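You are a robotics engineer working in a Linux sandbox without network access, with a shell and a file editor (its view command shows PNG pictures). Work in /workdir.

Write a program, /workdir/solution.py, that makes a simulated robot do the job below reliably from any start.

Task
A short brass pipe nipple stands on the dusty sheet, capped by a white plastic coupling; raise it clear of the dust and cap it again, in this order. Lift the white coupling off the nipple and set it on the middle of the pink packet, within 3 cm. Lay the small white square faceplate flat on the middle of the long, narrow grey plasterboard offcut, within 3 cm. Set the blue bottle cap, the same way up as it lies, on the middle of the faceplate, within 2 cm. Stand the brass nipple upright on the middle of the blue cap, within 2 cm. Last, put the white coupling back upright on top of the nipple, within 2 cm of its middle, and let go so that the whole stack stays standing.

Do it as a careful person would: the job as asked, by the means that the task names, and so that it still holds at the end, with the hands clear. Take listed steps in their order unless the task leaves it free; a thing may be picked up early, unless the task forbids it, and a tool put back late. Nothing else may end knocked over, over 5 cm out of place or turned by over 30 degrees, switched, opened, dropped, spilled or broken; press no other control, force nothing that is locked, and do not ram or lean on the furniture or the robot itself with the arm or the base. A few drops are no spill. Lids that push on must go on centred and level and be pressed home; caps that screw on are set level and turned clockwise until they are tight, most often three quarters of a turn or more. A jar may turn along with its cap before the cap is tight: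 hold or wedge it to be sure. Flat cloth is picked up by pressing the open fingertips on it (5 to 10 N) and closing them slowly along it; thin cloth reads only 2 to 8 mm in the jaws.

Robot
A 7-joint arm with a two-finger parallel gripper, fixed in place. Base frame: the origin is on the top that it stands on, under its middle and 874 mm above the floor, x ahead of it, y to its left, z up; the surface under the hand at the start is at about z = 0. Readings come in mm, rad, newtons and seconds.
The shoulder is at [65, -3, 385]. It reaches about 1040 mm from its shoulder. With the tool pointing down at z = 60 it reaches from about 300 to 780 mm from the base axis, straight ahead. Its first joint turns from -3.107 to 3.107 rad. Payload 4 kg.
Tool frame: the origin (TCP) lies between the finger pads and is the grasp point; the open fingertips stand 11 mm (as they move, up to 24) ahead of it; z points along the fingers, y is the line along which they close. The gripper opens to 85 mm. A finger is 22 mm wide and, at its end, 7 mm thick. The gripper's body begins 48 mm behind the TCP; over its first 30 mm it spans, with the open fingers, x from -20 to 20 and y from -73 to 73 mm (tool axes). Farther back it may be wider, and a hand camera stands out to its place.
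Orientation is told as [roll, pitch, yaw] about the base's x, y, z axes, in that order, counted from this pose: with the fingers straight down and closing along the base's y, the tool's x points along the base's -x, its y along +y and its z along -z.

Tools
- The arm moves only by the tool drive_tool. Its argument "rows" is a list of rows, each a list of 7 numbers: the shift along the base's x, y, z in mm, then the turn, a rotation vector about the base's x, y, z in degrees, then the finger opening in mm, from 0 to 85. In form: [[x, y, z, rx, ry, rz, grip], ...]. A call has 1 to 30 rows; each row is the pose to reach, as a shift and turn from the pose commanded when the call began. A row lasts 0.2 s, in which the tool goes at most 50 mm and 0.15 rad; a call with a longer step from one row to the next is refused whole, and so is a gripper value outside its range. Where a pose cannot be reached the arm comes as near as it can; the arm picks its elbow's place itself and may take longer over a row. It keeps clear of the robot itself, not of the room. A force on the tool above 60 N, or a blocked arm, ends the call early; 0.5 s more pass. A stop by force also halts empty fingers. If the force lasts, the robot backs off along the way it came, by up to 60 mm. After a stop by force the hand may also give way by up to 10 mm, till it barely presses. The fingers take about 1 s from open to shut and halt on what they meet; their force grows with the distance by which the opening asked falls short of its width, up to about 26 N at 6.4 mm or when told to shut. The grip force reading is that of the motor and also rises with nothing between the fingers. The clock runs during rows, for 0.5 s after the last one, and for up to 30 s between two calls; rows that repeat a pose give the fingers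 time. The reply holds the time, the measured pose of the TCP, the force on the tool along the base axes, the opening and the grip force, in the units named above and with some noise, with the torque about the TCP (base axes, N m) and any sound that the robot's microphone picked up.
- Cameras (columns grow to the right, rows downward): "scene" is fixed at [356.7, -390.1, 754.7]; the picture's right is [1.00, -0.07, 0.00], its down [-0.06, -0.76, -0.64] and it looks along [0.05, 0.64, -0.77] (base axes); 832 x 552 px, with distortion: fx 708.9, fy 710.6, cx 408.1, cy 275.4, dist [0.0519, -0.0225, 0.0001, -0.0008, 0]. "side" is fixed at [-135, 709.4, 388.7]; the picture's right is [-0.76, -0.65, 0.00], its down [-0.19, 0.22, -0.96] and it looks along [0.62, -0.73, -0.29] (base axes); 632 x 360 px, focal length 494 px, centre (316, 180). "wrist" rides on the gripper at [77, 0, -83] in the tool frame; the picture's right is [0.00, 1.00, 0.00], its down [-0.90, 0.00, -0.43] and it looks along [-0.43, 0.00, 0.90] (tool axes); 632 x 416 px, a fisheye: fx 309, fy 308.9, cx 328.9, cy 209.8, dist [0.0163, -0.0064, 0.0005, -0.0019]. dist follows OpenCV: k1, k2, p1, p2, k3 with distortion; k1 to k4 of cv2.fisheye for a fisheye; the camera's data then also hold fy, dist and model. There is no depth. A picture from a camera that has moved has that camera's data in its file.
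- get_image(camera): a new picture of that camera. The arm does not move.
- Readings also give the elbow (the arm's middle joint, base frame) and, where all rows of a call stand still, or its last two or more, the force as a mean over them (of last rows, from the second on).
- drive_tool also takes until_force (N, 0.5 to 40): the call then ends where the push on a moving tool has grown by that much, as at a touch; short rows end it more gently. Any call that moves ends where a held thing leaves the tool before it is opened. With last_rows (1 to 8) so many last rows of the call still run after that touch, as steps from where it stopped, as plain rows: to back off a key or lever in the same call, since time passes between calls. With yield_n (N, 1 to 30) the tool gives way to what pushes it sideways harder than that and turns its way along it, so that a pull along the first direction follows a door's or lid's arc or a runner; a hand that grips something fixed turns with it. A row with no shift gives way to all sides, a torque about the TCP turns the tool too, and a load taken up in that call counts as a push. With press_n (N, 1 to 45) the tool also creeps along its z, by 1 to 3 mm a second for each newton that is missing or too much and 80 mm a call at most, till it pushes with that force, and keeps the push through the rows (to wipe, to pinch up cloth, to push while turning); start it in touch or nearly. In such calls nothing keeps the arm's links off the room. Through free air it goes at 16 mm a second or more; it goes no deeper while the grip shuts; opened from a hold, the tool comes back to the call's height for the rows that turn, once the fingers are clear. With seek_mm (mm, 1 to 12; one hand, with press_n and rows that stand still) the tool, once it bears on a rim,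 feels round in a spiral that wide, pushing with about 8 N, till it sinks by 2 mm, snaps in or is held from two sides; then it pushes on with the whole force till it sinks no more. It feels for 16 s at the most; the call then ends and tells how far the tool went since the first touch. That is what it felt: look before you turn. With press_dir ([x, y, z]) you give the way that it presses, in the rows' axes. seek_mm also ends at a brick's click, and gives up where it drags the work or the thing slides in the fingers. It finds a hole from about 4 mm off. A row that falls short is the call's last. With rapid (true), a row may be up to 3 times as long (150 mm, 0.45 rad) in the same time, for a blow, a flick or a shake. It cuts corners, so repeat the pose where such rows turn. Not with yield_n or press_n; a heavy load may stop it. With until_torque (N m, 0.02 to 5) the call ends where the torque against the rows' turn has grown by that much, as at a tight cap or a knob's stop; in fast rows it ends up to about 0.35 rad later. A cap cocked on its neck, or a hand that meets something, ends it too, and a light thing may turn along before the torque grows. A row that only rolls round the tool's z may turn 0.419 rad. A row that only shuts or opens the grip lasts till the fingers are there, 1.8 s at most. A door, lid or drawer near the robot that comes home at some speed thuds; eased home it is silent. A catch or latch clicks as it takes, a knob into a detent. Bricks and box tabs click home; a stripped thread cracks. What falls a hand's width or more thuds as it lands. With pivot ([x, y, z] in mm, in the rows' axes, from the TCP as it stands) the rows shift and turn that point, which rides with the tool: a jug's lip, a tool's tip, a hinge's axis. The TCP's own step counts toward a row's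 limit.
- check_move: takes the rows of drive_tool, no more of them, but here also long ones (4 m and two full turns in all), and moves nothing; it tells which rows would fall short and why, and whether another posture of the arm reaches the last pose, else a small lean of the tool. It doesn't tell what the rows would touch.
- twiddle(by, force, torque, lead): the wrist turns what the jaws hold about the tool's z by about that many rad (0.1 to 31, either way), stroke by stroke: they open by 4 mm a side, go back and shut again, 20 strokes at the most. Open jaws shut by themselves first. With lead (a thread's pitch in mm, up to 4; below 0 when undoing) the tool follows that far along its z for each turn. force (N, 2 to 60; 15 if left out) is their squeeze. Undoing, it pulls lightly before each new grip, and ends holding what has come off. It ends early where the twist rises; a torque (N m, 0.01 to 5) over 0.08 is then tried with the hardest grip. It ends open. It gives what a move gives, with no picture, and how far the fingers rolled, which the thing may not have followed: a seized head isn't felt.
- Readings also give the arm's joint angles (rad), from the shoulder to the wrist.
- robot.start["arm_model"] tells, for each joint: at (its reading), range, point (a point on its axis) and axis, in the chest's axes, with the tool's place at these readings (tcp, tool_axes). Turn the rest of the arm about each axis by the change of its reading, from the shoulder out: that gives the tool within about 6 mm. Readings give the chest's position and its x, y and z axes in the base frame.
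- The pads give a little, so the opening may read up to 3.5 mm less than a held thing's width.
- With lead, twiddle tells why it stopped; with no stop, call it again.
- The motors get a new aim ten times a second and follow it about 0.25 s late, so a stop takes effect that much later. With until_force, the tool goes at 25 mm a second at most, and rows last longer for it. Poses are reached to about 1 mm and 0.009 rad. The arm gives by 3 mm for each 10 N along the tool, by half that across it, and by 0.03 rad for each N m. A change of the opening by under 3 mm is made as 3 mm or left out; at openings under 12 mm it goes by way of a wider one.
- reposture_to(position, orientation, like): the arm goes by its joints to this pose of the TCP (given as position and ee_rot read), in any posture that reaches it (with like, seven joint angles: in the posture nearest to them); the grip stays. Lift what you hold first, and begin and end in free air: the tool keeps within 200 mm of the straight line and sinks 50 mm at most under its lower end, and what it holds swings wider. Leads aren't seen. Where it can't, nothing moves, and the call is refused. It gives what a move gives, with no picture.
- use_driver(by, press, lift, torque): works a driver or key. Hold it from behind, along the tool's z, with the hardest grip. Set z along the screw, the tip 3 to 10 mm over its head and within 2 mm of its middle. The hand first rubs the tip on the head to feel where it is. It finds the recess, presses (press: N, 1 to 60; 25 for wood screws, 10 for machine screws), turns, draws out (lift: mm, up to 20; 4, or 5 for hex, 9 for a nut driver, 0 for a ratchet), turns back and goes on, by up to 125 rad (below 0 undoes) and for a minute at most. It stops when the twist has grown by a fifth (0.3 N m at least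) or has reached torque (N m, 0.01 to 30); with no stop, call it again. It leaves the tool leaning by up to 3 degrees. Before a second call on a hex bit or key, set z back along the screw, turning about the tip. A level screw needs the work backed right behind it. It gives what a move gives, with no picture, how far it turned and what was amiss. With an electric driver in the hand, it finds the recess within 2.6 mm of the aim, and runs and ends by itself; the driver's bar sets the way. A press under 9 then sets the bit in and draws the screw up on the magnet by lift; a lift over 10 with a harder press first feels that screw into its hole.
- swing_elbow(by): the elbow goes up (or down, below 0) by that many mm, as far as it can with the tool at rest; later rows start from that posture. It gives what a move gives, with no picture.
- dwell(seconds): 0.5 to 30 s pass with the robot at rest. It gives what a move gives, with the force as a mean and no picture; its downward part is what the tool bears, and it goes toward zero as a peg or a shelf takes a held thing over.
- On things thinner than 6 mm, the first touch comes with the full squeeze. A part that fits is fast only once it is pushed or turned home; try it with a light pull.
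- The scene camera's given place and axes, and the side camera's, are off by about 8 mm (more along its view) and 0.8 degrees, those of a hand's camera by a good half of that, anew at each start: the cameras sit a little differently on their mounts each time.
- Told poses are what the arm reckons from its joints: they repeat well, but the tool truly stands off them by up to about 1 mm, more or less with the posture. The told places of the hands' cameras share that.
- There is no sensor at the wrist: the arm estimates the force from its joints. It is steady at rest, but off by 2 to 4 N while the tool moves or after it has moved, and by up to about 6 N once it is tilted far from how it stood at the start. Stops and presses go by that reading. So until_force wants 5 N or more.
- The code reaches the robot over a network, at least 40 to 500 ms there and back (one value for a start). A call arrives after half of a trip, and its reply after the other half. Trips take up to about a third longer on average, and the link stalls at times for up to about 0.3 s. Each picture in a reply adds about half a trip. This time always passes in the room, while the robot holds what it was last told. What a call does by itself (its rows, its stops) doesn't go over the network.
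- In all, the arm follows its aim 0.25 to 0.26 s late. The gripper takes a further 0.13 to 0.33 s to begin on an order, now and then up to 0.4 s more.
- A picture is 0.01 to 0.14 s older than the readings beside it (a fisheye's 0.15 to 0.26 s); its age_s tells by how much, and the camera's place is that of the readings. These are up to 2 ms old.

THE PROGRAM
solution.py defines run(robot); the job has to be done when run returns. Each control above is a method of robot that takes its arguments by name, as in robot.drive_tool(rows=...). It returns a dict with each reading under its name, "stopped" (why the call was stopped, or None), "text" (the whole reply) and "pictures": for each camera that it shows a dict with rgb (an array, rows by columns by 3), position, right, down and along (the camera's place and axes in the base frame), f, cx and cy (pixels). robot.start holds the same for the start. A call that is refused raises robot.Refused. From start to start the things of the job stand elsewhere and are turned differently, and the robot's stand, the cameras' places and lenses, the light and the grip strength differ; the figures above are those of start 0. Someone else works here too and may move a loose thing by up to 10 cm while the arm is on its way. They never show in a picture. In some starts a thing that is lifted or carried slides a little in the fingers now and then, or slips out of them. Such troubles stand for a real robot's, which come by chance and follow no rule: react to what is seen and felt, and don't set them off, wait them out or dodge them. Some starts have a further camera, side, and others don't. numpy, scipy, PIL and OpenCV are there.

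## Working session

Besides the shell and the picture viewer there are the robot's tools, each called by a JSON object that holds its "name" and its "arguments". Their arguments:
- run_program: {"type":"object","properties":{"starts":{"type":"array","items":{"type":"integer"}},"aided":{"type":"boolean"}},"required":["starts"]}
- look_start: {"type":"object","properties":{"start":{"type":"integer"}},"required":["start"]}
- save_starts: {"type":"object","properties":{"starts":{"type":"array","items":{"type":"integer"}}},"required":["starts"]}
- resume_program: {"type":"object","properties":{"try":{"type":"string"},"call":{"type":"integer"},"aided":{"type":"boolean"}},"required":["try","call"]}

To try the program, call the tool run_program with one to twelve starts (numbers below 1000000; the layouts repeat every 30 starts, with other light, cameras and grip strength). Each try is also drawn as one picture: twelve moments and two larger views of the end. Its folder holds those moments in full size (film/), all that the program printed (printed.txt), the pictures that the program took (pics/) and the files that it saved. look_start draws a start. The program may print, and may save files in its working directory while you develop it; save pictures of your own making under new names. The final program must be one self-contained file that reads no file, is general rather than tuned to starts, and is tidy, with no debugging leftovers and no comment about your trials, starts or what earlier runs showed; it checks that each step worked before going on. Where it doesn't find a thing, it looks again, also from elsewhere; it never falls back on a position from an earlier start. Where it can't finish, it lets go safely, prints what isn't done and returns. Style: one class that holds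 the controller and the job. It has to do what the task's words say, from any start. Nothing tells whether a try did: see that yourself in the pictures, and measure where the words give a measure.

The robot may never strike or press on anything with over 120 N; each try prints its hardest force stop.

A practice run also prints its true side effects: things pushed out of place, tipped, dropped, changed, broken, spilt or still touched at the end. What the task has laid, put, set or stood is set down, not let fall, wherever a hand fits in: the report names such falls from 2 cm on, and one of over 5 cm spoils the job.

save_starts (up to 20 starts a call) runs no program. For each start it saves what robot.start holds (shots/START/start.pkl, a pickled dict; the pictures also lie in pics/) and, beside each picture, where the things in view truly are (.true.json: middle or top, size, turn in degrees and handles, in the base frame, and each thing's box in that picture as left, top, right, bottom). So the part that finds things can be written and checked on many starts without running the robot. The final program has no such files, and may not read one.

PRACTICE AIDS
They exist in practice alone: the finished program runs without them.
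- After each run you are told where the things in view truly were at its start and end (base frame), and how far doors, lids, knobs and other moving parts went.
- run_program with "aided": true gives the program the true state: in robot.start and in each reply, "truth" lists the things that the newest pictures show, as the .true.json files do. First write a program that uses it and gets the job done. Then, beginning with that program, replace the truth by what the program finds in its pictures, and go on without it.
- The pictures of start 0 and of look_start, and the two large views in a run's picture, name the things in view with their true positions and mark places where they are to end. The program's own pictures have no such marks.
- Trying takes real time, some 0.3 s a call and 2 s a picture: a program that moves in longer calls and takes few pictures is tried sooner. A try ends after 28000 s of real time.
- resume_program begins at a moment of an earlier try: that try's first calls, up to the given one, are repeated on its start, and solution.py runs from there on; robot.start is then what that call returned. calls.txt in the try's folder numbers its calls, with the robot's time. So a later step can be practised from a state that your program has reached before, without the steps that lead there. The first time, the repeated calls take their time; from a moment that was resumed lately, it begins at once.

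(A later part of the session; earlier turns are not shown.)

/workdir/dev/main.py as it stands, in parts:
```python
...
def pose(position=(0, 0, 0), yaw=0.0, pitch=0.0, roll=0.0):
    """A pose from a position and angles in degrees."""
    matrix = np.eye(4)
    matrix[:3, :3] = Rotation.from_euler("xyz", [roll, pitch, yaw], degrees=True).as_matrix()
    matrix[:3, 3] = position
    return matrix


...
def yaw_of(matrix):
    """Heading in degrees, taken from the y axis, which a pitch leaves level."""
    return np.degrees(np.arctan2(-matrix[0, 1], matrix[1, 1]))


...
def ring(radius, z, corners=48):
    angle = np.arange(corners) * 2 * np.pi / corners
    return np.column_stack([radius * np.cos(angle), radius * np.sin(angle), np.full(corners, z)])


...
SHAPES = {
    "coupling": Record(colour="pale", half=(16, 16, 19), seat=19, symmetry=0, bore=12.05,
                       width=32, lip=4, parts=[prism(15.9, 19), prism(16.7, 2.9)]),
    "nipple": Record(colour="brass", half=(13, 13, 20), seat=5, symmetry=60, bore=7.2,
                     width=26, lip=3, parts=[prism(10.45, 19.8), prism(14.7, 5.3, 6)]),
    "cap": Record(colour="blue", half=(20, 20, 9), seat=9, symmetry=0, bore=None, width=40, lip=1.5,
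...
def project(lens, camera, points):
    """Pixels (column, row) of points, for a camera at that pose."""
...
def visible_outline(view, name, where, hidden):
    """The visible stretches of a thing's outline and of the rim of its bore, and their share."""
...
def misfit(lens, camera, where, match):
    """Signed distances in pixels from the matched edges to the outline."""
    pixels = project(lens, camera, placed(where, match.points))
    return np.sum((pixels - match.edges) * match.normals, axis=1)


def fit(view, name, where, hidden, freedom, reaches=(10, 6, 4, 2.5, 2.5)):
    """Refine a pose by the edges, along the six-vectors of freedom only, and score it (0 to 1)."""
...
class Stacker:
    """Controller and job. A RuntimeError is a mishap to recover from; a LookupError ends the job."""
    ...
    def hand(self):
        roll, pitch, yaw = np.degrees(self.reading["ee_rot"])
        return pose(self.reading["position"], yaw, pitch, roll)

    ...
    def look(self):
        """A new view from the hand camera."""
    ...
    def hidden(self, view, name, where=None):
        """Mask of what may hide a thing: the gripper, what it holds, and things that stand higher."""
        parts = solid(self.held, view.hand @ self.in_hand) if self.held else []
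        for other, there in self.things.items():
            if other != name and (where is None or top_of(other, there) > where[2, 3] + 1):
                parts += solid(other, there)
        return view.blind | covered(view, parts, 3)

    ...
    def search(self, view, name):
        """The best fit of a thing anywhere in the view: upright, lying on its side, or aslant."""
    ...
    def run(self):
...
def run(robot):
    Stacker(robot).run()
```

{"name": "run_program", "arguments": {"starts": [1], "aided": true}}

```text
start 1: the program ran to its end; ended at 253 s after 155 calls; force stops 0; side effects: none; picture: runs/007_start1/film.png
truly, at the start (base frame, mm): white pipe coupling middle [750.0, 220.0, 44.0], turned 180.0 degrees; wall plug packet middle [643.0, -28.0, 10.0], turned 173.0 degrees; blank faceplate middle [444.0, 68.0, 5.0], turned -57.0 degrees; plasterboard offcut middle [480.0, 220.0, 6.0], turned 180.0 degrees; bottle cap middle [650.0, 98.0, 9.0], turned 176.0 degrees; brass nipple middle [750.0, 220.0, 20.0], turned 180.0 degrees; red-tipped batten middle [400.0, 412.0, 29.0], turned -159.0 degrees; plaster flake middle [240.0, 19.0, 3.0], turned -113.0 degrees; plaster flake middle [160.0, 120.0, 3.0], turned -71.0 degrees
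truly, at the end (base frame, mm): white pipe coupling middle [480.0, 218.0, 84.0], turned -79.0 degrees; wall plug packet middle [643.0, -28.0, 10.0], turned 173.0 degrees; blank faceplate middle [481.0, 220.0, 17.0], turned -90.0 degrees; plasterboard offcut middle [480.0, 220.0, 6.0], turned 180.0 degrees; bottle cap middle [482.0, 220.0, 30.0], turned 146.0 degrees; brass nipple middle [480.0, 219.0, 59.0], turned 177.0 degrees; red-tipped batten middle [400.0, 412.0, 29.0], turned -159.0 degrees; plaster flake middle [240.0, 19.0, 3.0], turned -113.0 degrees; plaster flake middle [160.0, 120.0, 3.0], turned -71.0 degrees
truly, parts that move: moisture meter switch turns from 0 (shut) to 90 (open) degrees: 0 at the start, 0 to 0 on the way, 0 at the end; drywall screw gun clutch ring turns from 0 (shut) to 360 (open) degrees: 0 at the start, 0 to 0 on the way, 0 at the end
Done: the stack stands, with the coupling back on the nipple.
```

```bash
cd /workdir && grep -v '  drive' runs/007_start1/out.txt | cut -c1-220
```

```text
   0.0 # survey
   4.0  look 0
   4.0    spot 0 packet [637.1 -32.0 13.7] yaw 82.9 tilt 0 score 0.94 vis 1.00 err [-5.9 -4.0 3.7] ttilt 0 0.1s
   4.0    spot 0 offcut NONE [480.0, 220.0, 6.0] 0.1s
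   4.0    spot 0 faceplate [438.6 64.8 10.5] yaw 33.0 tilt 0 score 1.00 vis 1.00 err [-5.4 -3.2 5.5] ttilt 0 0.1s
   4.0    spot 0 cap [645.2 94.1 11.3] yaw -0.1 tilt 0 score 1.00 vis 1.00 err [-4.8 -3.9 2.3] ttilt 0 0.0s
   4.0    spot 0 coupling NONE [750.0, 220.0, 44.0] 0.8s
  12.6  look 1
  12.6    spot 1 packet NONE [643.0, -28.0, 10.0] 0.1s
  12.6    spot 1 offcut [485.9 222.7 12.5] yaw 0.1 tilt 0 score 0.87 vis 1.00 err [5.9 2.7 6.5] ttilt 0 0.1s
  12.6    spot 1 faceplate [449.2 71.9 9.6] yaw 33.0 tilt 0 score 1.00 vis 1.00 err [5.2 3.9 4.6] ttilt 0 0.1s
  12.6    spot 1 cap [656.1 101.3 12.4] yaw 0.2 tilt 0 score 1.00 vis 1.00 err [6.1 3.3 3.4] ttilt 0 0.0s
  12.6    spot 1 coupling [757.3 223.8 47.4] yaw -0.2 tilt 0 score 0.91 vis 1.00 err [7.3 3.8 3.4] ttilt 0 0.1s
  15.6  look 2
  20.0  look 3
  24.4  look 4
  27.7  look 5
  30.6  look 6
  30.6 mount [-79.46 4.32 79.94] [0.39 0.05 -0.06] 0f:0.19 0c:0.16 1f:0.28 1o:0.65 1c:0.25 2f:0.23 2o:2.39 2c:0.23 3f:0.19 4f:0.20 4o:0.33 4c:0.18 5f:0.15 5o:0.52 5c:0.17 6f:0.18 6o:3.10
  30.6 mount [-79.34 4.20 79.63] [0.39 0.06 0.05] 0f:0.16 0c:0.15 1f:0.26 1o:0.53 1c:0.23 2f:0.19 2o:2.43 2c:0.18 3f:0.16 4f:0.20 4o:0.46 4c:0.17 5f:0.15 5o:0.30 5c:0.16 6f:0.22
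  30.6 mount [-79.39 4.06 79.55] [0.41 0.06 0.06] 0f:0.16 0c:0.15 1f:0.25 1o:0.47 1c:0.22 2f:0.19 2c:0.18 3f:0.17 4f:0.22 4o:0.50 4c:0.17 5f:0.17 5o:0.24 5c:0.16 6f:0.20
  30.6    spot 0 packet [643.4 -29.3 10.0] yaw 82.9 tilt 0 score 0.94 vis 1.00 err [0.4 -1.3 0.0] ttilt 0 0.1s
  30.6    spot 0 offcut NONE [480.0, 220.0, 6.0] 0.1s
  30.6    spot 0 faceplate [444.5 67.2 4.5] yaw 33.0 tilt 0 score 1.00 vis 1.00 err [0.5 -0.8 -0.5] ttilt 0 0.1s
  30.6    spot 0 cap [650.8 96.8 9.0] yaw -0.1 tilt 0 score 1.00 vis 1.00 err [0.8 -1.2 0.0] ttilt 0 0.0s
  30.6    spot 0 coupling NONE [750.0, 220.0, 44.0] 0.7s
  30.6    spot 1 packet [642.5 -29.2 10.0] yaw 83.5 tilt 0 score 0.93 vis 0.23 err [-0.5 -1.2 0.0] ttilt 0 0.0s
  30.6    spot 1 offcut [480.8 219.0 6.2] yaw -0.1 tilt 0 score 0.88 vis 1.00 err [0.8 -1.0 0.2] ttilt 0 0.1s
  30.6    spot 1 faceplate [444.2 67.3 4.5] yaw 33.1 tilt 0 score 1.00 vis 1.00 err [0.2 -0.7 -0.5] ttilt 0 0.0s
  30.6    spot 1 cap [650.5 96.8 9.0] yaw -0.0 tilt 0 score 1.00 vis 1.00 err [0.5 -1.2 0.0] ttilt 0 0.0s
  30.6    spot 1 coupling [750.4 218.4 44.0] yaw -0.0 tilt 0 score 0.91 vis 1.00 err [0.4 -1.6 0.0] ttilt 0 0.0s
  30.6 # pick coupling
  30.6 # reach_for coupling
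  39.3  look 7
  39.3    spot 7 coupling [750.6 219.1 44.0] yaw -0.2 tilt 0 score 0.97 vis 1.00 err [0.6 -0.9 0.0] ttilt 0 0.0s
  43.6  look 8
  43.6    spot 8 coupling [750.7 219.0 44.0] yaw -0.7 tilt 0 score 0.96 vis 1.00 err [0.7 -1.0 0.0] ttilt 0 0.0s
  47.0  look 9
  47.0    spot 9 coupling [750.7 219.1 44.0] yaw -1.5 tilt 0 score 0.91 vis 1.00 err [0.7 -0.9 0.0] ttilt 0 0.0s
  52.3  look 10
  52.3    hold 10 coupling [-0.14 0.46 -9.28] tilt 7.8 score 0.90 err [1.2 -1.0 0.6] ttilt 0
  52.3 # place packet 15
  52.3 # approach packet
  59.3  look 11
  59.3    hold 11 coupling [1.01 -0.10 -13.14] tilt 12.1 score 0.67 err [0.1 -0.7 -3.6] ttilt 0
  59.3    spot 11 packet [643.7 -28.8 10.0] yaw 83.0 tilt 0 score 0.74 vis 0.56 err [0.7 -0.8 0.0] ttilt 0 0.1s
  61.8  look 12
  61.8    hold 12 coupling [-0.15 0.45 -9.29] tilt 8.0 score 0.79 err [0.6 0.0 -0.4] ttilt 4
  61.8    spot 12 packet [643.7 -28.8 10.0] yaw 82.8 tilt 0 score 0.79 vis 0.60 err [0.7 -0.8 0.0] ttilt 0 0.1s
  64.3 # lower 4
  66.9  look 13
  66.9    hold 13 coupling [0.46 0.37 -9.78] tilt 8.0 score 0.76 err [0.7 -0.8 -0.3] ttilt 0
  66.9 # release
  72.0  look 14
  72.0    spot 14 coupling [643.8 -29.6 39.0] yaw -97.0 tilt 0 score 0.89 vis 1.00 err [0.8 -0.6 0.0] ttilt 0 0.0s
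  72.0    spot 14 packet [643.6 -28.9 10.0] yaw 82.9 tilt 0 score 0.81 vis 1.00 err [0.6 -0.9 0.0] ttilt 0 0.0s
  72.0 # pick faceplate
  72.0 # reach_for faceplate
  77.4  look 15
  77.4    spot 15 faceplate [444.5 67.1 4.5] yaw 33.1 tilt 0 score 1.00 vis 1.00 err [0.5 -0.9 -0.5] ttilt 0 0.0s
  81.7  look 16
  81.7    spot 16 faceplate [444.6 67.0 4.5] yaw 33.0 tilt 0 score 0.96 vis 1.00 err [0.6 -1.0 -0.5] ttilt 0 0.0s
  89.0  look 17
  89.0    spot 17 faceplate [444.3 67.1 4.5] yaw 33.1 tilt 0 score 0.89 vis 0.85 err [0.3 -0.9 -0.5] ttilt 0 0.0s
  92.8  look 18
  92.8    hold 18 faceplate [0.04 0.34 -7.64] tilt 0.1 score 0.93 err [0.6 -0.4 0.7] ttilt 0
  92.8 # place offcut 15
  92.8 # approach offcut
  97.7  look 19
  97.7    hold 19 faceplate [0.05 0.31 -7.61] tilt 0.1 score 0.93 err [0.7 -0.3 0.3] ttilt 0
  97.7    spot 19 offcut [480.6 219.1 6.2] yaw -0.1 tilt 0 score 1.00 vis 0.42 err [0.6 -0.9 0.2] ttilt 0 0.0s
  99.9  look 20
  99.9    hold 20 faceplate [0.05 0.32 -7.62] tilt 0.1 score 0.93 err [-0.0 -0.5 0.1] ttilt 0
  99.9    spot 20 offcut [480.6 219.2 6.2] yaw -0.1 tilt 0 score 0.96 vis 0.56 err [0.6 -0.8 0.2] ttilt 0 0.0s
 102.1 # lower 4.0
 104.5  look 21
 104.5    hold 21 faceplate [0.12 0.35 -7.65] tilt 0.1 score 0.94 err [0.5 -0.9 0.4] ttilt 0
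 104.5 # release
 108.6  look 22
 108.6    spot 22 faceplate [481.4 219.0 17.0] yaw 179.6 tilt 0 score 0.99 vis 1.00 err [0.4 -1.0 0.0] ttilt 0 0.0s
 108.6    spot 22 offcut [480.7 219.3 6.2] yaw -0.2 tilt 0 score 1.00 vis 0.61 err [0.7 -0.7 0.2] ttilt 0 0.0s
 108.6 # pick cap
 108.6 # reach_for cap
 114.4  look 23
 114.4    spot 23 cap [650.5 97.2 9.0] yaw -0.0 tilt 0 score 0.98 vis 1.00 err [0.5 -0.8 0.0] ttilt 0 0.0s
 118.7  look 24
 118.7    spot 24 cap [650.7 97.2 9.0] yaw -1.9 tilt 0 score 0.97 vis 1.00 err [0.7 -0.8 0.0] ttilt 0 0.0s
 122.2  look 25
 122.2    spot 25 cap [650.6 97.1 9.0] yaw -2.6 tilt 0 score 0.94 vis 1.00 err [0.6 -0.9 0.0] ttilt 0 0.0s
 126.1  look 26
 126.1    hold 26 cap [0.08 0.35 -15.42] tilt 0.2 score 0.99 err [0.9 0.2 0.1] ttilt 0
 126.1 # place faceplate 12
 126.1 # approach faceplate
 132.1  look 27
 132.1    hold 27 cap [0.52 0.29 -15.76] tilt 0.2 score 0.99 err [0.1 -0.5 -0.9] ttilt 1
 132.1    spot 27 faceplate [482.2 219.3 17.0] yaw 179.6 tilt 0 score 1.00 vis 0.82 err [1.2 -0.7 0.0] ttilt 0 0.0s
 134.5  look 28
 134.5    hold 28 cap [0.51 0.32 -15.85] tilt 0.2 score 0.96 err [0.8 -0.7 -0.5] ttilt 1
 134.5    spot 28 faceplate [481.6 219.3 17.0] yaw 179.6 tilt 0 score 0.98 vis 0.62 err [0.6 -0.7 0.0] ttilt 0 0.0s
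 136.7 # lower 4.0
 139.4  look 29
 139.4    hold 29 cap [3.69 0.21 -18.41] tilt 0.2 score 0.86 err [-2.8 -2.3 -3.6] ttilt 0
 139.4 # release
 143.6  look 30
 143.6    spot 30 cap [480.5 218.5 28.3] yaw -1.2 tilt 7 score 0.94 vis 1.00 err [-1.5 -1.5 -2.7] ttilt 0 0.1s
 143.6    spot 30 faceplate [481.8 219.4 17.0] yaw 179.7 tilt 0 score 1.00 vis 1.00 err [0.8 -0.6 0.0] ttilt 0 0.0s
 143.6 # pick nipple
 143.6 # reach_for nipple
 148.9  look 31
 148.9    spot 31 nipple [750.8 219.1 20.0] yaw 31.3 tilt 0 score 0.98 vis 1.00 err [0.8 -0.9 0.0] ttilt 0 0.1s
 154.0  look 32
 154.0    spot 32 nipple [750.9 219.1 20.0] yaw 29.6 tilt 0 score 0.99 vis 1.00 err [0.9 -0.9 0.0] ttilt 0 0.0s
 157.4  look 33
 157.4    spot 33 nipple [750.9 219.2 20.0] yaw 30.0 tilt 0 score 0.96 vis 1.00 err [0.9 -0.8 0.0] ttilt 0 0.0s
 161.3  look 34
 161.3    hold 34 nipple [-0.06 0.39 -8.91] tilt 8.1 score 0.97 err [0.4 -1.0 -0.0] ttilt 0
 161.3 # place cap 9
 161.3 # approach cap
 168.5  look 35
 168.5    hold 35 nipple [0.03 0.36 -8.98] tilt 8.1 score 0.97 err [1.3 -0.5 -0.8] ttilt 0
 168.5    spot 35 cap [481.8 219.3 28.3] yaw 0.3 tilt 7 score 0.80 vis 1.00 err [-0.2 -0.7 -2.7] ttilt 0 0.0s
 171.0  look 36
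 171.0    hold 36 nipple [0.10 0.42 -9.07] tilt 8.1 score 0.98 err [0.7 -0.5 -0.5] ttilt 0
 171.0    spot 36 cap [480.7 218.4 28.3] yaw 1.6 tilt 7 score 0.85 vis 0.49 err [-1.3 -1.6 -2.7] ttilt 0 0.0s
 173.2 # lower 4
 175.3  look 37
 175.3    hold 37 nipple [0.14 0.40 -9.12] tilt 8.1 score 0.96 err [0.9 -0.8 -0.3] ttilt 0
 175.3 # release
 180.2  look 38
 180.2    spot 38 nipple [480.4 218.4 57.3] yaw -153.1 tilt 0 score 0.99 vis 1.00 err [0.4 -0.6 -2.7] ttilt 0 0.0s
 180.2    spot 38 cap [480.8 219.1 28.3] yaw 1.2 tilt 7 score 0.88 vis 0.70 err [-1.2 -0.9 -2.7] ttilt 0 0.0s
 180.2 # pick coupling
 180.2 # reach_for coupling
 185.3  look 39
 185.3    spot 39 coupling [643.5 -29.9 39.0] yaw -96.7 tilt 0 score 0.97 vis 1.00 err [0.5 -0.9 0.0] ttilt 0 0.0s
 189.7  look 40
 189.7    spot 40 coupling [643.7 -30.0 39.0] yaw -96.3 tilt 0 score 0.94 vis 1.00 err [0.7 -1.0 0.0] ttilt 0 0.0s
 193.1  look 41
 193.1    spot 41 coupling [643.7 -30.1 39.0] yaw -97.0 tilt 0 score 0.90 vis 1.00 err [0.7 -1.1 0.0] ttilt 0 0.0s
 197.4  look 42
 197.4    hold 42 coupling [-0.50 0.51 -8.38] tilt 0.2 score 0.86 err [0.8 -0.9 0.7] ttilt 0
 197.4 # place nipple 5
 197.4 # approach nipple
 204.8  look 43
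 204.8    hold 43 coupling [-0.64 0.49 -8.30] tilt 0.2 score 0.86 err [1.0 -0.0 0.2] ttilt 0
 204.8    spot 43 nipple [480.2 218.0 57.3] yaw -153.3 tilt 0 score 0.92 vis 1.00 err [0.2 -1.0 -2.7] ttilt 0 0.0s
 207.2  look 44
 207.2    hold 44 coupling [-0.66 0.52 -8.28] tilt 0.2 score 0.92 err [1.1 0.2 0.0] ttilt 0
 214.0 # lower 19
 216.1  look 45
 216.1    hold 45 coupling [-0.78 0.35 -7.94] tilt 0.2 score 0.82 err [1.6 -0.0 0.7] ttilt 2
 216.1 ! lower False
 217.8 # approach nipple
 222.4  look 46
 222.4    hold 46 coupling [-0.70 0.35 -7.99] tilt 0.2 score 0.80 err [2.2 -0.3 0.3] ttilt 1
 222.4    spot 46 nipple [480.4 218.1 57.3] yaw -152.5 tilt 0 score 0.90 vis 1.00 err [0.4 -0.9 -2.7] ttilt 0 0.0s
 224.8  look 47
 224.8    hold 47 coupling [-0.67 0.38 -8.03] tilt 0.2 score 0.83 err [1.6 -0.2 0.5] ttilt 1
 237.9 # lower 19
 242.7  look 48
 242.7    hold 48 coupling [-0.65 0.45 -8.10] tilt 0.2 score 0.89 err [0.9 0.1 0.1] ttilt 0
 242.7 # release
 247.6  look 49
 247.6    spot 49 coupling [479.2 217.6 81.3] yaw -153.1 tilt 0 score 0.76 vis 1.00 err [-0.8 -0.4 -2.7] ttilt 0 1.4s
 247.6 # review
 252.2  look 50
 252.2    spot 50 coupling [479.5 217.6 81.3] yaw -153.4 tilt 0 score 0.82 vis 1.00 err [-0.5 -0.4 -2.7] ttilt 0 0.0s
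 252.2    spot 50 cap [480.6 218.8 28.3] yaw 1.1 tilt 7 score 0.94 vis 0.59 err [-1.4 -1.2 -1.7] ttilt 0 0.0s
 252.2    spot 50 faceplate [482.0 219.4 17.0] yaw 179.7 tilt 0 score 0.98 vis 0.80 err [1.0 -0.6 0.0] ttilt 0 0.0s
 252.2    spot 50 packet [643.4 -29.2 10.0] yaw 83.2 tilt 0 score 0.95 vis 1.00 err [0.4 -1.2 0.0] ttilt 0 0.0s
 252.2    spot 50 offcut [481.0 219.5 6.2] yaw -0.2 tilt 0 score 0.99 vis 0.56 err [1.0 -0.5 0.2] ttilt 0 0.0s
 252.2 real 885 cpu 11
```

View /workdir/runs/007_start1/film.png

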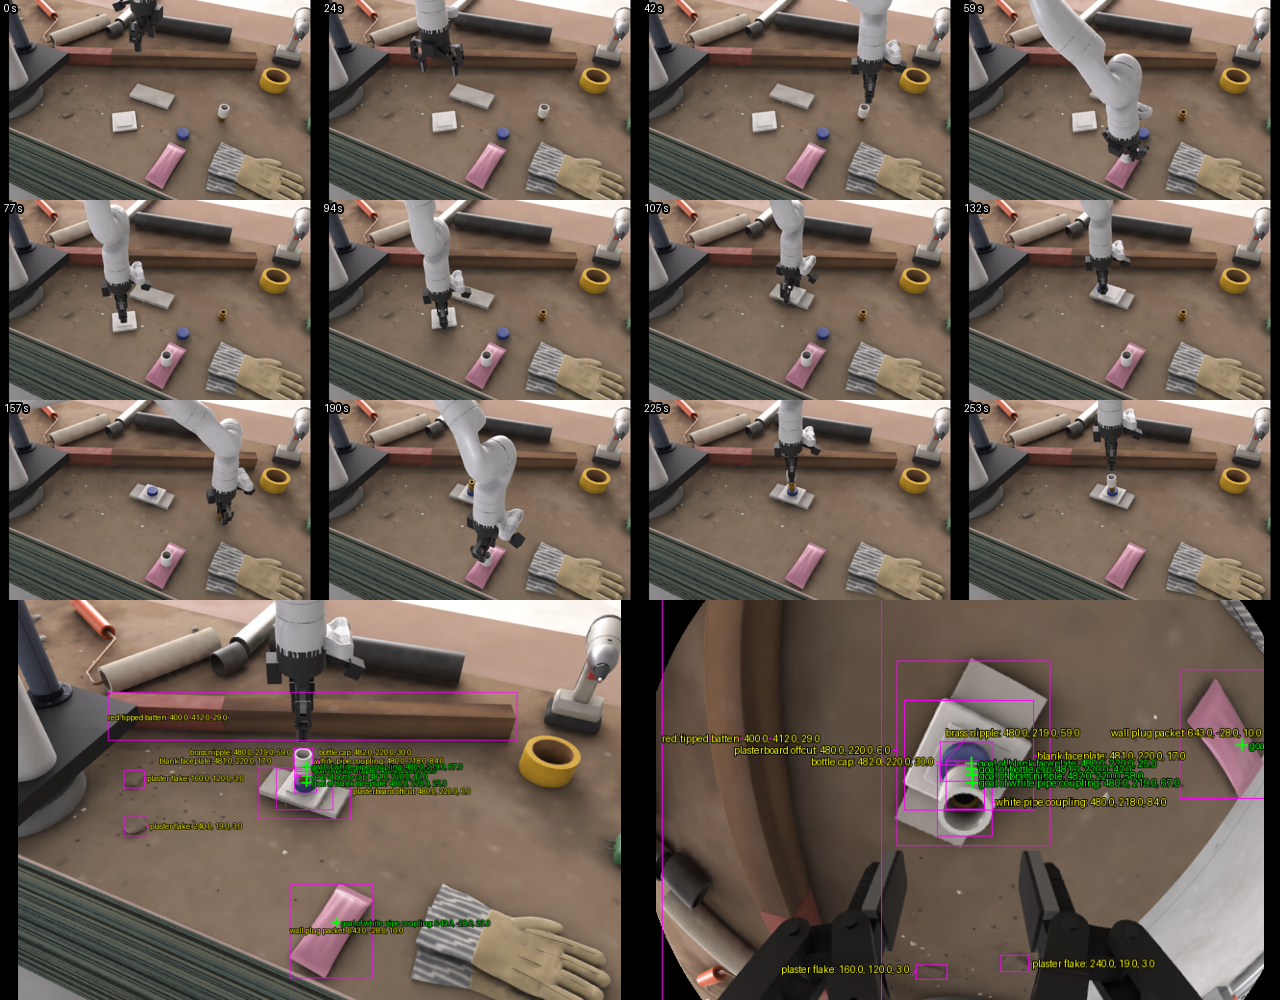

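```bash
cd /workdir && ls runs/007_start1 runs/007_start1/pics | head -30; cat > dev/rp.py <<'EOF'
"""replay helpers: rebuild views from a dev run"""
import sys, pickle, glob, numpy as np, cv2, importlib
sys.path.insert(0,'/workdir/dev')
import main as M
from PIL import Image
def load(run):
    d=glob.glob(f'/workdir/runs/{run}*')[0] if not run.startswith('/') else run
    log=pickle.load(open(d+'/log.pkl','rb'))
    files=sorted(glob.glob(d+'/pics/*_wrist.*g'))
    files=[f for f in files if not f.split('/')[-1].startswith('000_')]
    assert len(files)==len(log),(len(files),len(log))
    for e,f in zip(log,files): e['file']=f
    return log
def stacker(e,mount=None):
    s=M.Stacker.__new__(M.Stacker)
    s.reading=e['reading']; s.things={k:v.copy() for k,v in e['things'].items()}; s.last_seen={}; s.held=e['held']; s.in_hand=e['in_hand']
    s.mount=e['mount'] if mount is None else mount; s.told_mount=e['told']; s.calibrated=e['cal'] or mount is not None
    s.clutter=np.zeros((M.MAP_SIZE,)*2,np.float32)
    pic=dict(e['pic']); pic['rgb']=np.array(Image.open(e['file']).convert('RGB'))
    class R:
        def get_image(_,camera): return {'pictures':{'wrist':pic}}
    s.robot=R(); v=s.look(); v.raw=pic['rgb']
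    return s,v
def draw(v,items,z=4,half=70,centre=None,hidden=None):
    img=v.raw
    if centre is None: centre=M.project(v.lens,v.camera,items[0][1][:3,3])
    x0,y0=int(centre[0])-half,int(centre[1])-half
    A=np.float32([[z,0,-z*x0+(z-1)/2],[0,z,-z*y0+(z-1)/2]])
    out=cv2.warpAffine(img,A,(2*half*z,2*half*z),flags=cv2.INTER_CUBIC)
    for (name,w),c in zip(items,[(0,255,0),(255,0,0),(255,255,0),(0,255,255),(255,0,255)]*3):
        for pts,px,n,col in M.visible_outline(v,name,w,v.blind if hidden is None else hidden)[0]:
            for p in px: cv2.circle(out,tuple(np.round(A@[*p,1]).astype(int).tolist()),1,c,-1)
    return out
def sheet(imgs,cols,fn='/workdir/dev/m.jpg'):
    h=max(i.shape[0] for i in imgs); w=max(i.shape[1] for i in imgs); rows=-(-len(imgs)//cols)
    o=np.zeros((rows*h,cols*w,3),np.uint8)
    for k,i in enumerate(imgs): o[k//cols*h:k//cols*h+i.shape[0],k%cols*w:k%cols*w+i.shape[1]]=i
    Image.fromarray(o).save(fn,quality=90)
EOF
cat > dev/t4.py <<'EOF'
from rp import *
L=load('007')
ims=[]
for n in (11,28,29,45):
    s,v=stacker(L[n]); ims.append(draw(v,[(s.held,v.hand@L[n-1]['in_hand']),(s.held,v.hand@L[n+1]['in_hand'])],3,80))
for n,name in ((30,'cap'),(49,'coupling')):
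    s,v=stacker(L[n]); ims.append(draw(v,[(name,s.things[name]),(name,L[n+1]['things'][name])],4,60))
sheet(ims,3)
EOF
cd dev && python3 t4.py
```

```text
runs/007_start1:
calls.txt
film
film.png
log.pkl
out.txt
pics
printed.txt
solution.py

runs/007_start1/pics:
000_scene.json
000_scene.png
000_side.json
000_side.png
000_wrist.json
000_wrist.png
002_wrist.json
002_wrist.png
006_wrist.json
006_wrist.png
009_wrist.json
009_wrist.png
011_wrist.json
011_wrist.png
014_wrist.json
014_wrist.png
016_wrist.json
016_wrist.png
019_wrist.json
```

View /workdir/dev/m.jpg

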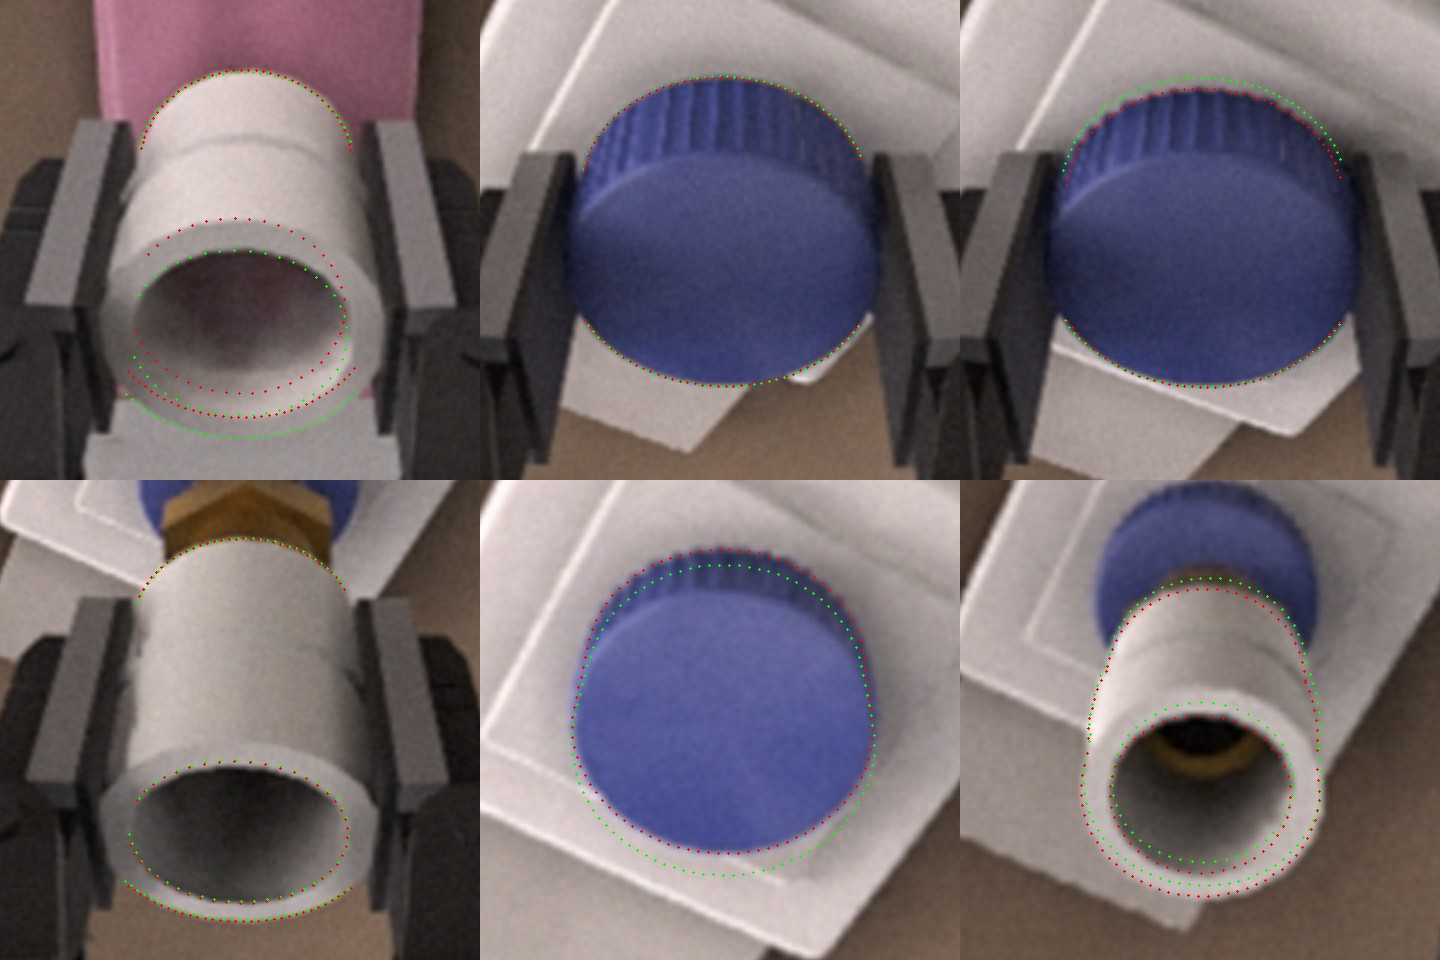

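```bash
cd /workdir/dev && cat > t4.py <<'EOF'
from rp import *
L=load('007')
ims=[]
for n in (0,2,6,3):
    s,v=stacker(L[n]); r=s.search(v,'offcut')
    im=v.raw.copy()
    if r.score:
        print(n,r.score,r.pose[:3,3],M.yaw_of(r.pose),r.match.visible)
        for pts,px,nn,col in M.visible_outline(v,'offcut',r.pose,v.blind)[0]:
            for p in px: cv2.circle(im,tuple(np.round(p).astype(int).tolist()),1,(255,0,0),-1)
    im[v.blind>0]//=2
    ims.append(im)
sheet(ims,2)
EOF
python3 t4.py; awk '$1>=204 && $1<=243' ../runs/007_start1/out.txt | cut -c1-200
```

```text
0 0.4691541213471813 [803.06454702  25.24786021  -0.99072476] 85.0199457986763 1.0
2 0.8912400209879308 [491.3528078  198.69750895  37.84488206] -0.03233473939864357 0.7834394904458599
6 0.9531354758150392 [486.84034662 208.77584222  24.08172094] 179.58129625599662 0.5583333333333333
3 0.6150814822664034 [499.71485496 214.49823445  28.08720853] -0.4149551736529481 1.0
 204.8   drive 15 [11.6 159.7 81.3 -0.1 0.3 13.0] -> [449.3 202.2 124.5] [0.2 -0.5 -153.1] F [-1.5 1.1 -0.2] op 30.8 q [0.30 1.88 -0.35 0.59 0.31] 
 204.8  look 43
 204.8    hold 43 coupling [-0.64 0.49 -8.30] tilt 0.2 score 0.86 err [1.0 -0.0 0.2] ttilt 0
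 204.8    spot 43 nipple [480.2 218.0 57.3] yaw -153.3 tilt 0 score 0.92 vis 1.00 err [0.2 -1.0 -2.7] ttilt 0 0.0s
 207.2   drive 7 [30.2 16.0 -7.9 0.3 -0.2 -0.0] -> [479.3 218.4 116.3] [-0.2 -0.2 -153.1] F [-1.5 1.4 -0.8] op 30.8 q [0.29 1.77 -0.36 0.64 0.30] 
 207.2  look 44
 207.2    hold 44 coupling [-0.66 0.52 -8.28] tilt 0.2 score 0.92 err [1.1 0.2 0.0] ttilt 0
 209.6   drive 6 [0.1 -0.2 -7.8 -0.2 -0.1 -0.0] -> [479.5 218.7 108.7] [-0.2 -0.2 -153.1] F [-0.3 0.6 0.2] op 30.8 q [0.29 1.77 -0.36 0.62 0.31] 
 210.7   drive 2 [-0.0 -0.3 -0.1 0.0 0.0 0.0] -> [480.2 217.5 108.8] [-0.2 -0.1 -153.1] F [-0.5 0.3 -0.5] op 30.8 q [0.29 1.77 -0.36 0.62 0.31] 
 211.8   drive 2 [-0.5 0.4 -0.2 0.0 0.0 0.0] -> [478.8 218.2 108.7] [-0.2 -0.1 -153.1] F [-0.8 0.5 -1.1] op 30.8 q [0.28 1.77 -0.36 0.62 0.31] 
 212.9   drive 2 [0.4 -0.0 -0.1 0.0 0.0 0.0] -> [479.8 218.7 108.6] [-0.2 -0.1 -153.1] F [-0.8 0.7 -0.9] op 30.8 q [0.29 1.77 -0.36 0.62 0.31] 
 214.0   drive 2 [-0.2 -0.3 -0.0 0.0 0.0 0.0] -> [479.2 218.3 108.7] [-0.2 -0.1 -153.1] F [-0.4 0.3 -0.4] op 30.8 q [0.28 1.77 -0.36 0.62 0.31] 
 214.0 # lower 19
 216.1   drive 25 [-0.0 -0.0 -24.0 0.0 0.0 0.0] -> [479.7 217.9 106.6] [-0.2 0.2 -153.1] F [-0.6 0.6 0.9] op 30.8 q [0.28 1.78 -0.36 0.61 0.31] stopped in row 7: the force on the tool changed by as mu
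 216.1  look 45
 216.1    hold 45 coupling [-0.78 0.35 -7.94] tilt 0.2 score 0.82 err [1.6 -0.0 0.7] ttilt 2
 216.1 ! lower False
 217.8   drive 4 [0.0 0.0 9.6 0.0 0.0 0.0] -> [479.4 218.0 116.3] [-0.2 -0.3 -153.1] F [-0.7 1.3 -0.4] op 30.8 q [0.29 1.77 -0.35 0.64 0.30] 
 217.8 # approach nipple
 219.0   drive 2 [0.0 0.0 4.0 0.0 0.0 0.0] -> [479.2 217.6 120.0] [-0.2 -0.3 -153.1] F [-0.7 1.7 -0.2] op 30.8 q [0.29 1.77 -0.35 0.65 0.30] 
 222.4   drive 14 [-31.1 -15.3 4.2 -0.1 -0.1 -0.2] -> [448.4 202.7 124.3] [0.2 -0.1 -153.6] F [-0.4 1.0 -0.4] op 30.8 q [0.28 1.89 -0.33 0.58 0.29] 
 222.4  look 46
 222.4    hold 46 coupling [-0.70 0.35 -7.99] tilt 0.2 score 0.80 err [2.2 -0.3 0.3] ttilt 1
 222.4    spot 46 nipple [480.4 218.1 57.3] yaw -152.5 tilt 0 score 0.90 vis 1.00 err [0.4 -0.9 -2.7] ttilt 0 0.0s
 224.8   drive 7 [31.2 15.4 -8.0 0.1 0.2 0.3] -> [479.8 217.9 116.5] [0.3 -0.2 -153.1] F [-0.8 0.9 0.7] op 30.8 q [0.28 1.77 -0.33 0.64 0.28] 
 224.8  look 47
 224.8    hold 47 coupling [-0.67 0.38 -8.03] tilt 0.2 score 0.83 err [1.6 -0.2 0.5] ttilt 1
 227.1   drive 6 [-0.2 0.3 -8.2 0.2 0.2 -0.2] -> [479.0 218.2 107.5] [-0.2 -0.1 -153.1] F [-1.1 0.2 1.2] op 30.8 q [0.26 1.77 -0.34 0.61 0.29] 
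 228.1   drive 2 [0.4 -0.1 0.5 0.0 0.0 0.0] -> [479.2 218.3 108.8] [-0.2 -0.1 -153.1] F [-1.4 0.0 0.6] op 30.8 q [0.26 1.77 -0.34 0.62 0.29] 
 229.2   drive 2 [0.3 -0.2 -0.3 0.0 0.0 0.0] -> [479.1 218.2 108.7] [-0.2 -0.1 -153.1] F [-1.5 0.0 0.6] op 30.8 q [0.26 1.77 -0.34 0.62 0.29] 
 230.3   drive 2 [0.3 -0.1 -0.2 0.0 0.0 0.0] -> [480.3 217.5 108.6] [-0.2 -0.1 -153.1] F [-1.8 0.5 0.4] op 30.8 q [0.26 1.77 -0.34 0.62 0.29] 
 231.4   drive 2 [-0.4 0.3 -0.2 0.0 0.0 0.0] -> [480.0 218.8 107.4] [-0.2 -0.1 -153.1] F [-1.0 0.4 -0.5] op 30.8 q [0.26 1.77 -0.34 0.61 0.29] 
 232.5   drive 2 [-0.2 -0.5 0.5 0.0 0.0 0.0] -> [479.7 217.3 108.8] [-0.2 -0.1 -153.1] F [-0.9 1.4 -0.2] op 30.8 q [0.26 1.77 -0.34 0.61 0.29] 
 233.6   drive 2 [-0.0 0.4 -0.3 0.0 0.0 0.0] -> [479.2 218.3 108.4] [-0.2 -0.1 -153.1] F [-0.7 1.3 0.0] op 30.8 q [0.26 1.77 -0.34 0.61 0.29] 
 234.6   drive 2 [0.3 -0.2 -0.1 0.0 0.0 0.0] -> [480.6 217.6 108.3] [-0.2 -0.1 -153.1] F [-0.7 1.8 -0.1] op 30.8 q [0.26 1.77 -0.34 0.62 0.29] 
 235.7   drive 2 [-0.6 0.3 -0.0 0.0 0.0 0.0] -> [479.2 218.2 108.2] [-0.2 -0.1 -153.1] F [-0.2 2.3 0.1] op 30.8 q [0.26 1.77 -0.34 0.61 0.29] 
 236.8   drive 2 [0.3 -0.1 0.1 0.0 0.0 0.0] -> [479.2 218.2 108.1] [-0.2 -0.1 -153.1] F [-0.1 2.2 0.1] op 30.8 q [0.26 1.77 -0.34 0.61 0.29] 
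 237.9   drive 2 [0.3 -0.1 0.1 0.0 0.0 0.0] -> [480.0 218.6 108.0] [-0.2 -0.1 -153.1] F [-0.1 1.9 -0.2] op 30.8 q [0.26 1.77 -0.34 0.62 0.29] 
 237.9 # lower 19
 242.7   drive 25 [-0.0 -0.0 -24.0 0.0 0.0 0.0] -> [480.2 218.2 92.2] [-0.2 -0.2 -153.1] F [-1.7 1.5 1.0] op 30.8 q [0.27 1.77 -0.37 0.59 0.32] stopped in row 21: the force on the tool changed by as m
 242.7  look 48
 242.7    hold 48 coupling [-0.65 0.45 -8.10] tilt 0.2 score 0.89 err [0.9 0.1 0.1] ttilt 0
 242.7 # release
```

View /workdir/dev/m.jpg

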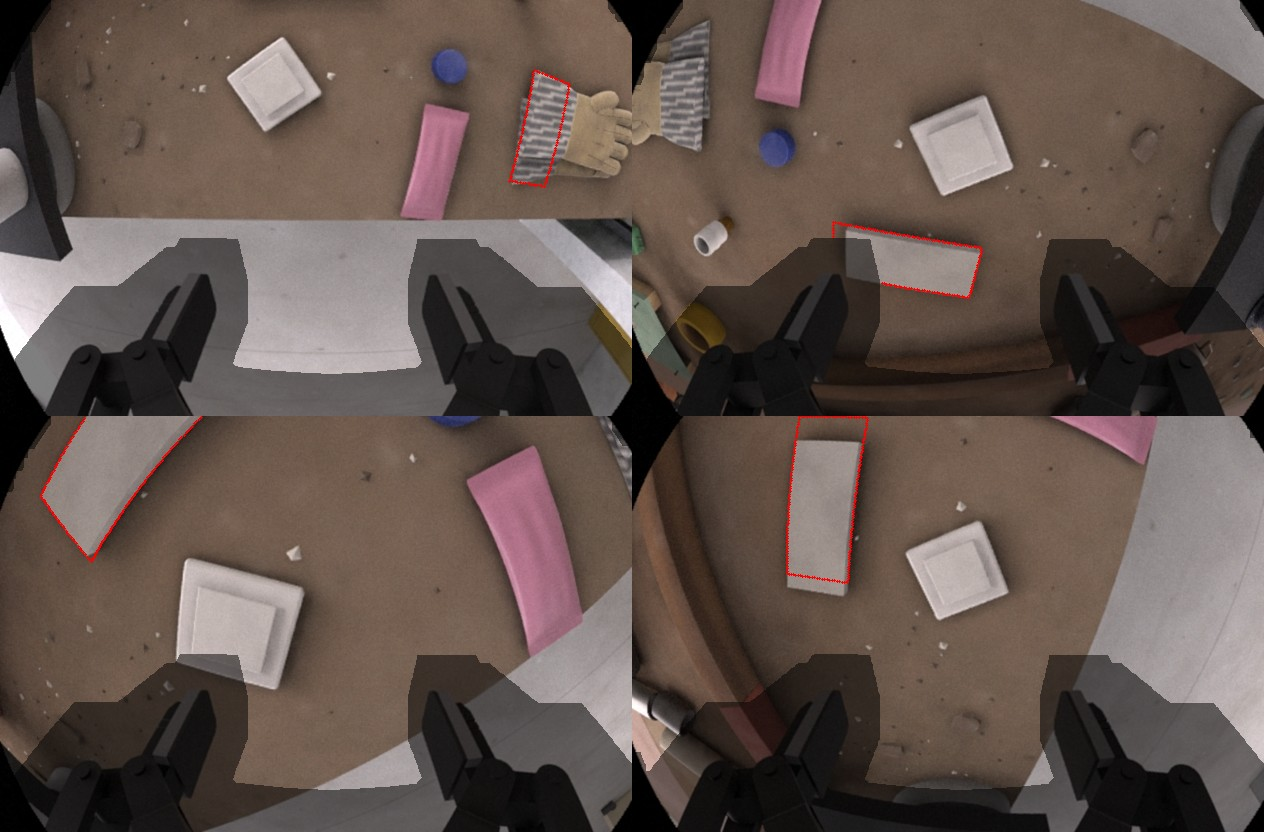

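```bash
cd /workdir/dev && cat > t4.py <<'EOF'
from rp import *
L=load('007')
for foot in (-9,-8,-7.5,-7,-6.5,-6):
    M.SHAPES['cap'].parts=[np.vstack([M.ring(20.15, foot), M.ring(20.15, 7), M.ring(18.9, 9)])]
    o=[]
    for n in (30,35,36,38,43,50):
        s,v=stacker(L[n]); w=M.pose((482,219.5,30.5)); 
        if n>37: s.things['nipple'][2,3]=59.5
        r=M.fit(v,'cap',w,s.hidden(v,'cap',w),M.SLIDE); e=M.misfit(v.lens,v.camera,r.pose,r.match)
        o.append(f'{r.score:.2f} {np.sqrt(np.average(e**2,weights=r.match.weights)):.2f} {r.pose[0,3]:.1f},{r.pose[1,3]:.1f}')
    print(foot,' | '.join(o))
EOF
python3 t4.py
```

```text
-9 0.79 0.87 482.0,219.3 | 0.95 0.49 482.5,219.6 | 0.92 0.56 481.5,218.9 | 0.91 0.60 481.7,219.5 | 0.88 0.68 481.5,219.2 | 0.97 0.43 481.5,219.2
-8 0.89 0.64 482.0,219.3 | 0.95 0.47 482.5,219.6 | 0.94 0.49 481.7,219.0 | 0.92 0.60 481.9,219.6 | 0.89 0.66 481.6,219.2 | 0.98 0.37 481.8,219.4
-7.5 0.92 0.57 482.1,219.3 | 0.96 0.45 482.5,219.6 | 0.95 0.46 481.8,219.1 | 0.93 0.60 482.0,219.6 | 0.90 0.64 481.7,219.2 | 0.98 0.35 481.9,219.4
-7 0.95 0.48 482.2,219.4 | 0.97 0.41 482.5,219.6 | 0.96 0.45 481.9,219.2 | 0.93 0.61 482.0,219.7 | 0.90 0.62 481.7,219.2 | 0.99 0.35 482.0,219.4
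-6.5 0.98 0.39 482.3,219.4 | 0.97 0.40 482.5,219.6 | 0.97 0.42 482.1,219.3 | 0.94 0.51 482.1,219.6 | 0.91 0.60 481.8,219.2 | 0.99 0.34 482.1,219.5
-6 0.99 0.33 482.3,219.4 | 0.97 0.39 482.5,219.6 | 0.98 0.38 482.2,219.3 | 0.95 0.50 482.1,219.7 | 0.92 0.59 481.8,219.3 | 0.98 0.35 482.2,219.5
```

```bash
cd /workdir/dev && sed -i 's/for foot in (-9,-8,-7.5,-7,-6.5,-6)/for foot in (-6,-5.5,-5,-4.5,-4)/' t4.py && python3 t4.py; cat > t5.py <<'EOF'
from rp import *
L=load('007')
ims=[]
for n in (16,17,30,36,37,38):
    s,v=stacker(L[n]); ims.append(cv2.resize(v.raw[20:330,150:500],None,fx=1.4,fy=1.4,interpolation=cv2.INTER_CUBIC))
sheet(ims,3)
EOF
python3 t5.py
```

```text
-6 0.99 0.33 482.3,219.4 | 0.97 0.39 482.5,219.6 | 0.98 0.38 482.2,219.3 | 0.95 0.50 482.1,219.7 | 0.92 0.59 481.8,219.3 | 0.98 0.35 482.2,219.5
-5.5 1.00 0.27 482.4,219.5 | 0.98 0.38 482.5,219.6 | 0.99 0.34 482.3,219.4 | 0.93 0.57 482.2,219.7 | 0.92 0.58 481.8,219.3 | 0.99 0.32 482.3,219.6
-5 1.00 0.26 482.5,219.5 | 0.98 0.37 482.5,219.6 | 0.99 0.33 482.5,219.4 | 0.94 0.57 482.3,219.8 | 0.93 0.56 481.9,219.3 | 0.99 0.31 482.4,219.6
-4.5 0.99 0.28 482.6,219.6 | 0.98 0.36 482.5,219.6 | 0.98 0.34 482.6,219.5 | 0.94 0.57 482.4,219.8 | 0.93 0.55 482.0,219.3 | 0.99 0.31 482.5,219.6
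-4 0.98 0.35 482.7,219.6 | 0.98 0.35 482.5,219.6 | 0.98 0.36 482.7,219.5 | 0.93 0.55 482.4,219.8 | 0.95 0.50 482.0,219.3 | 0.98 0.31 482.5,219.7
```

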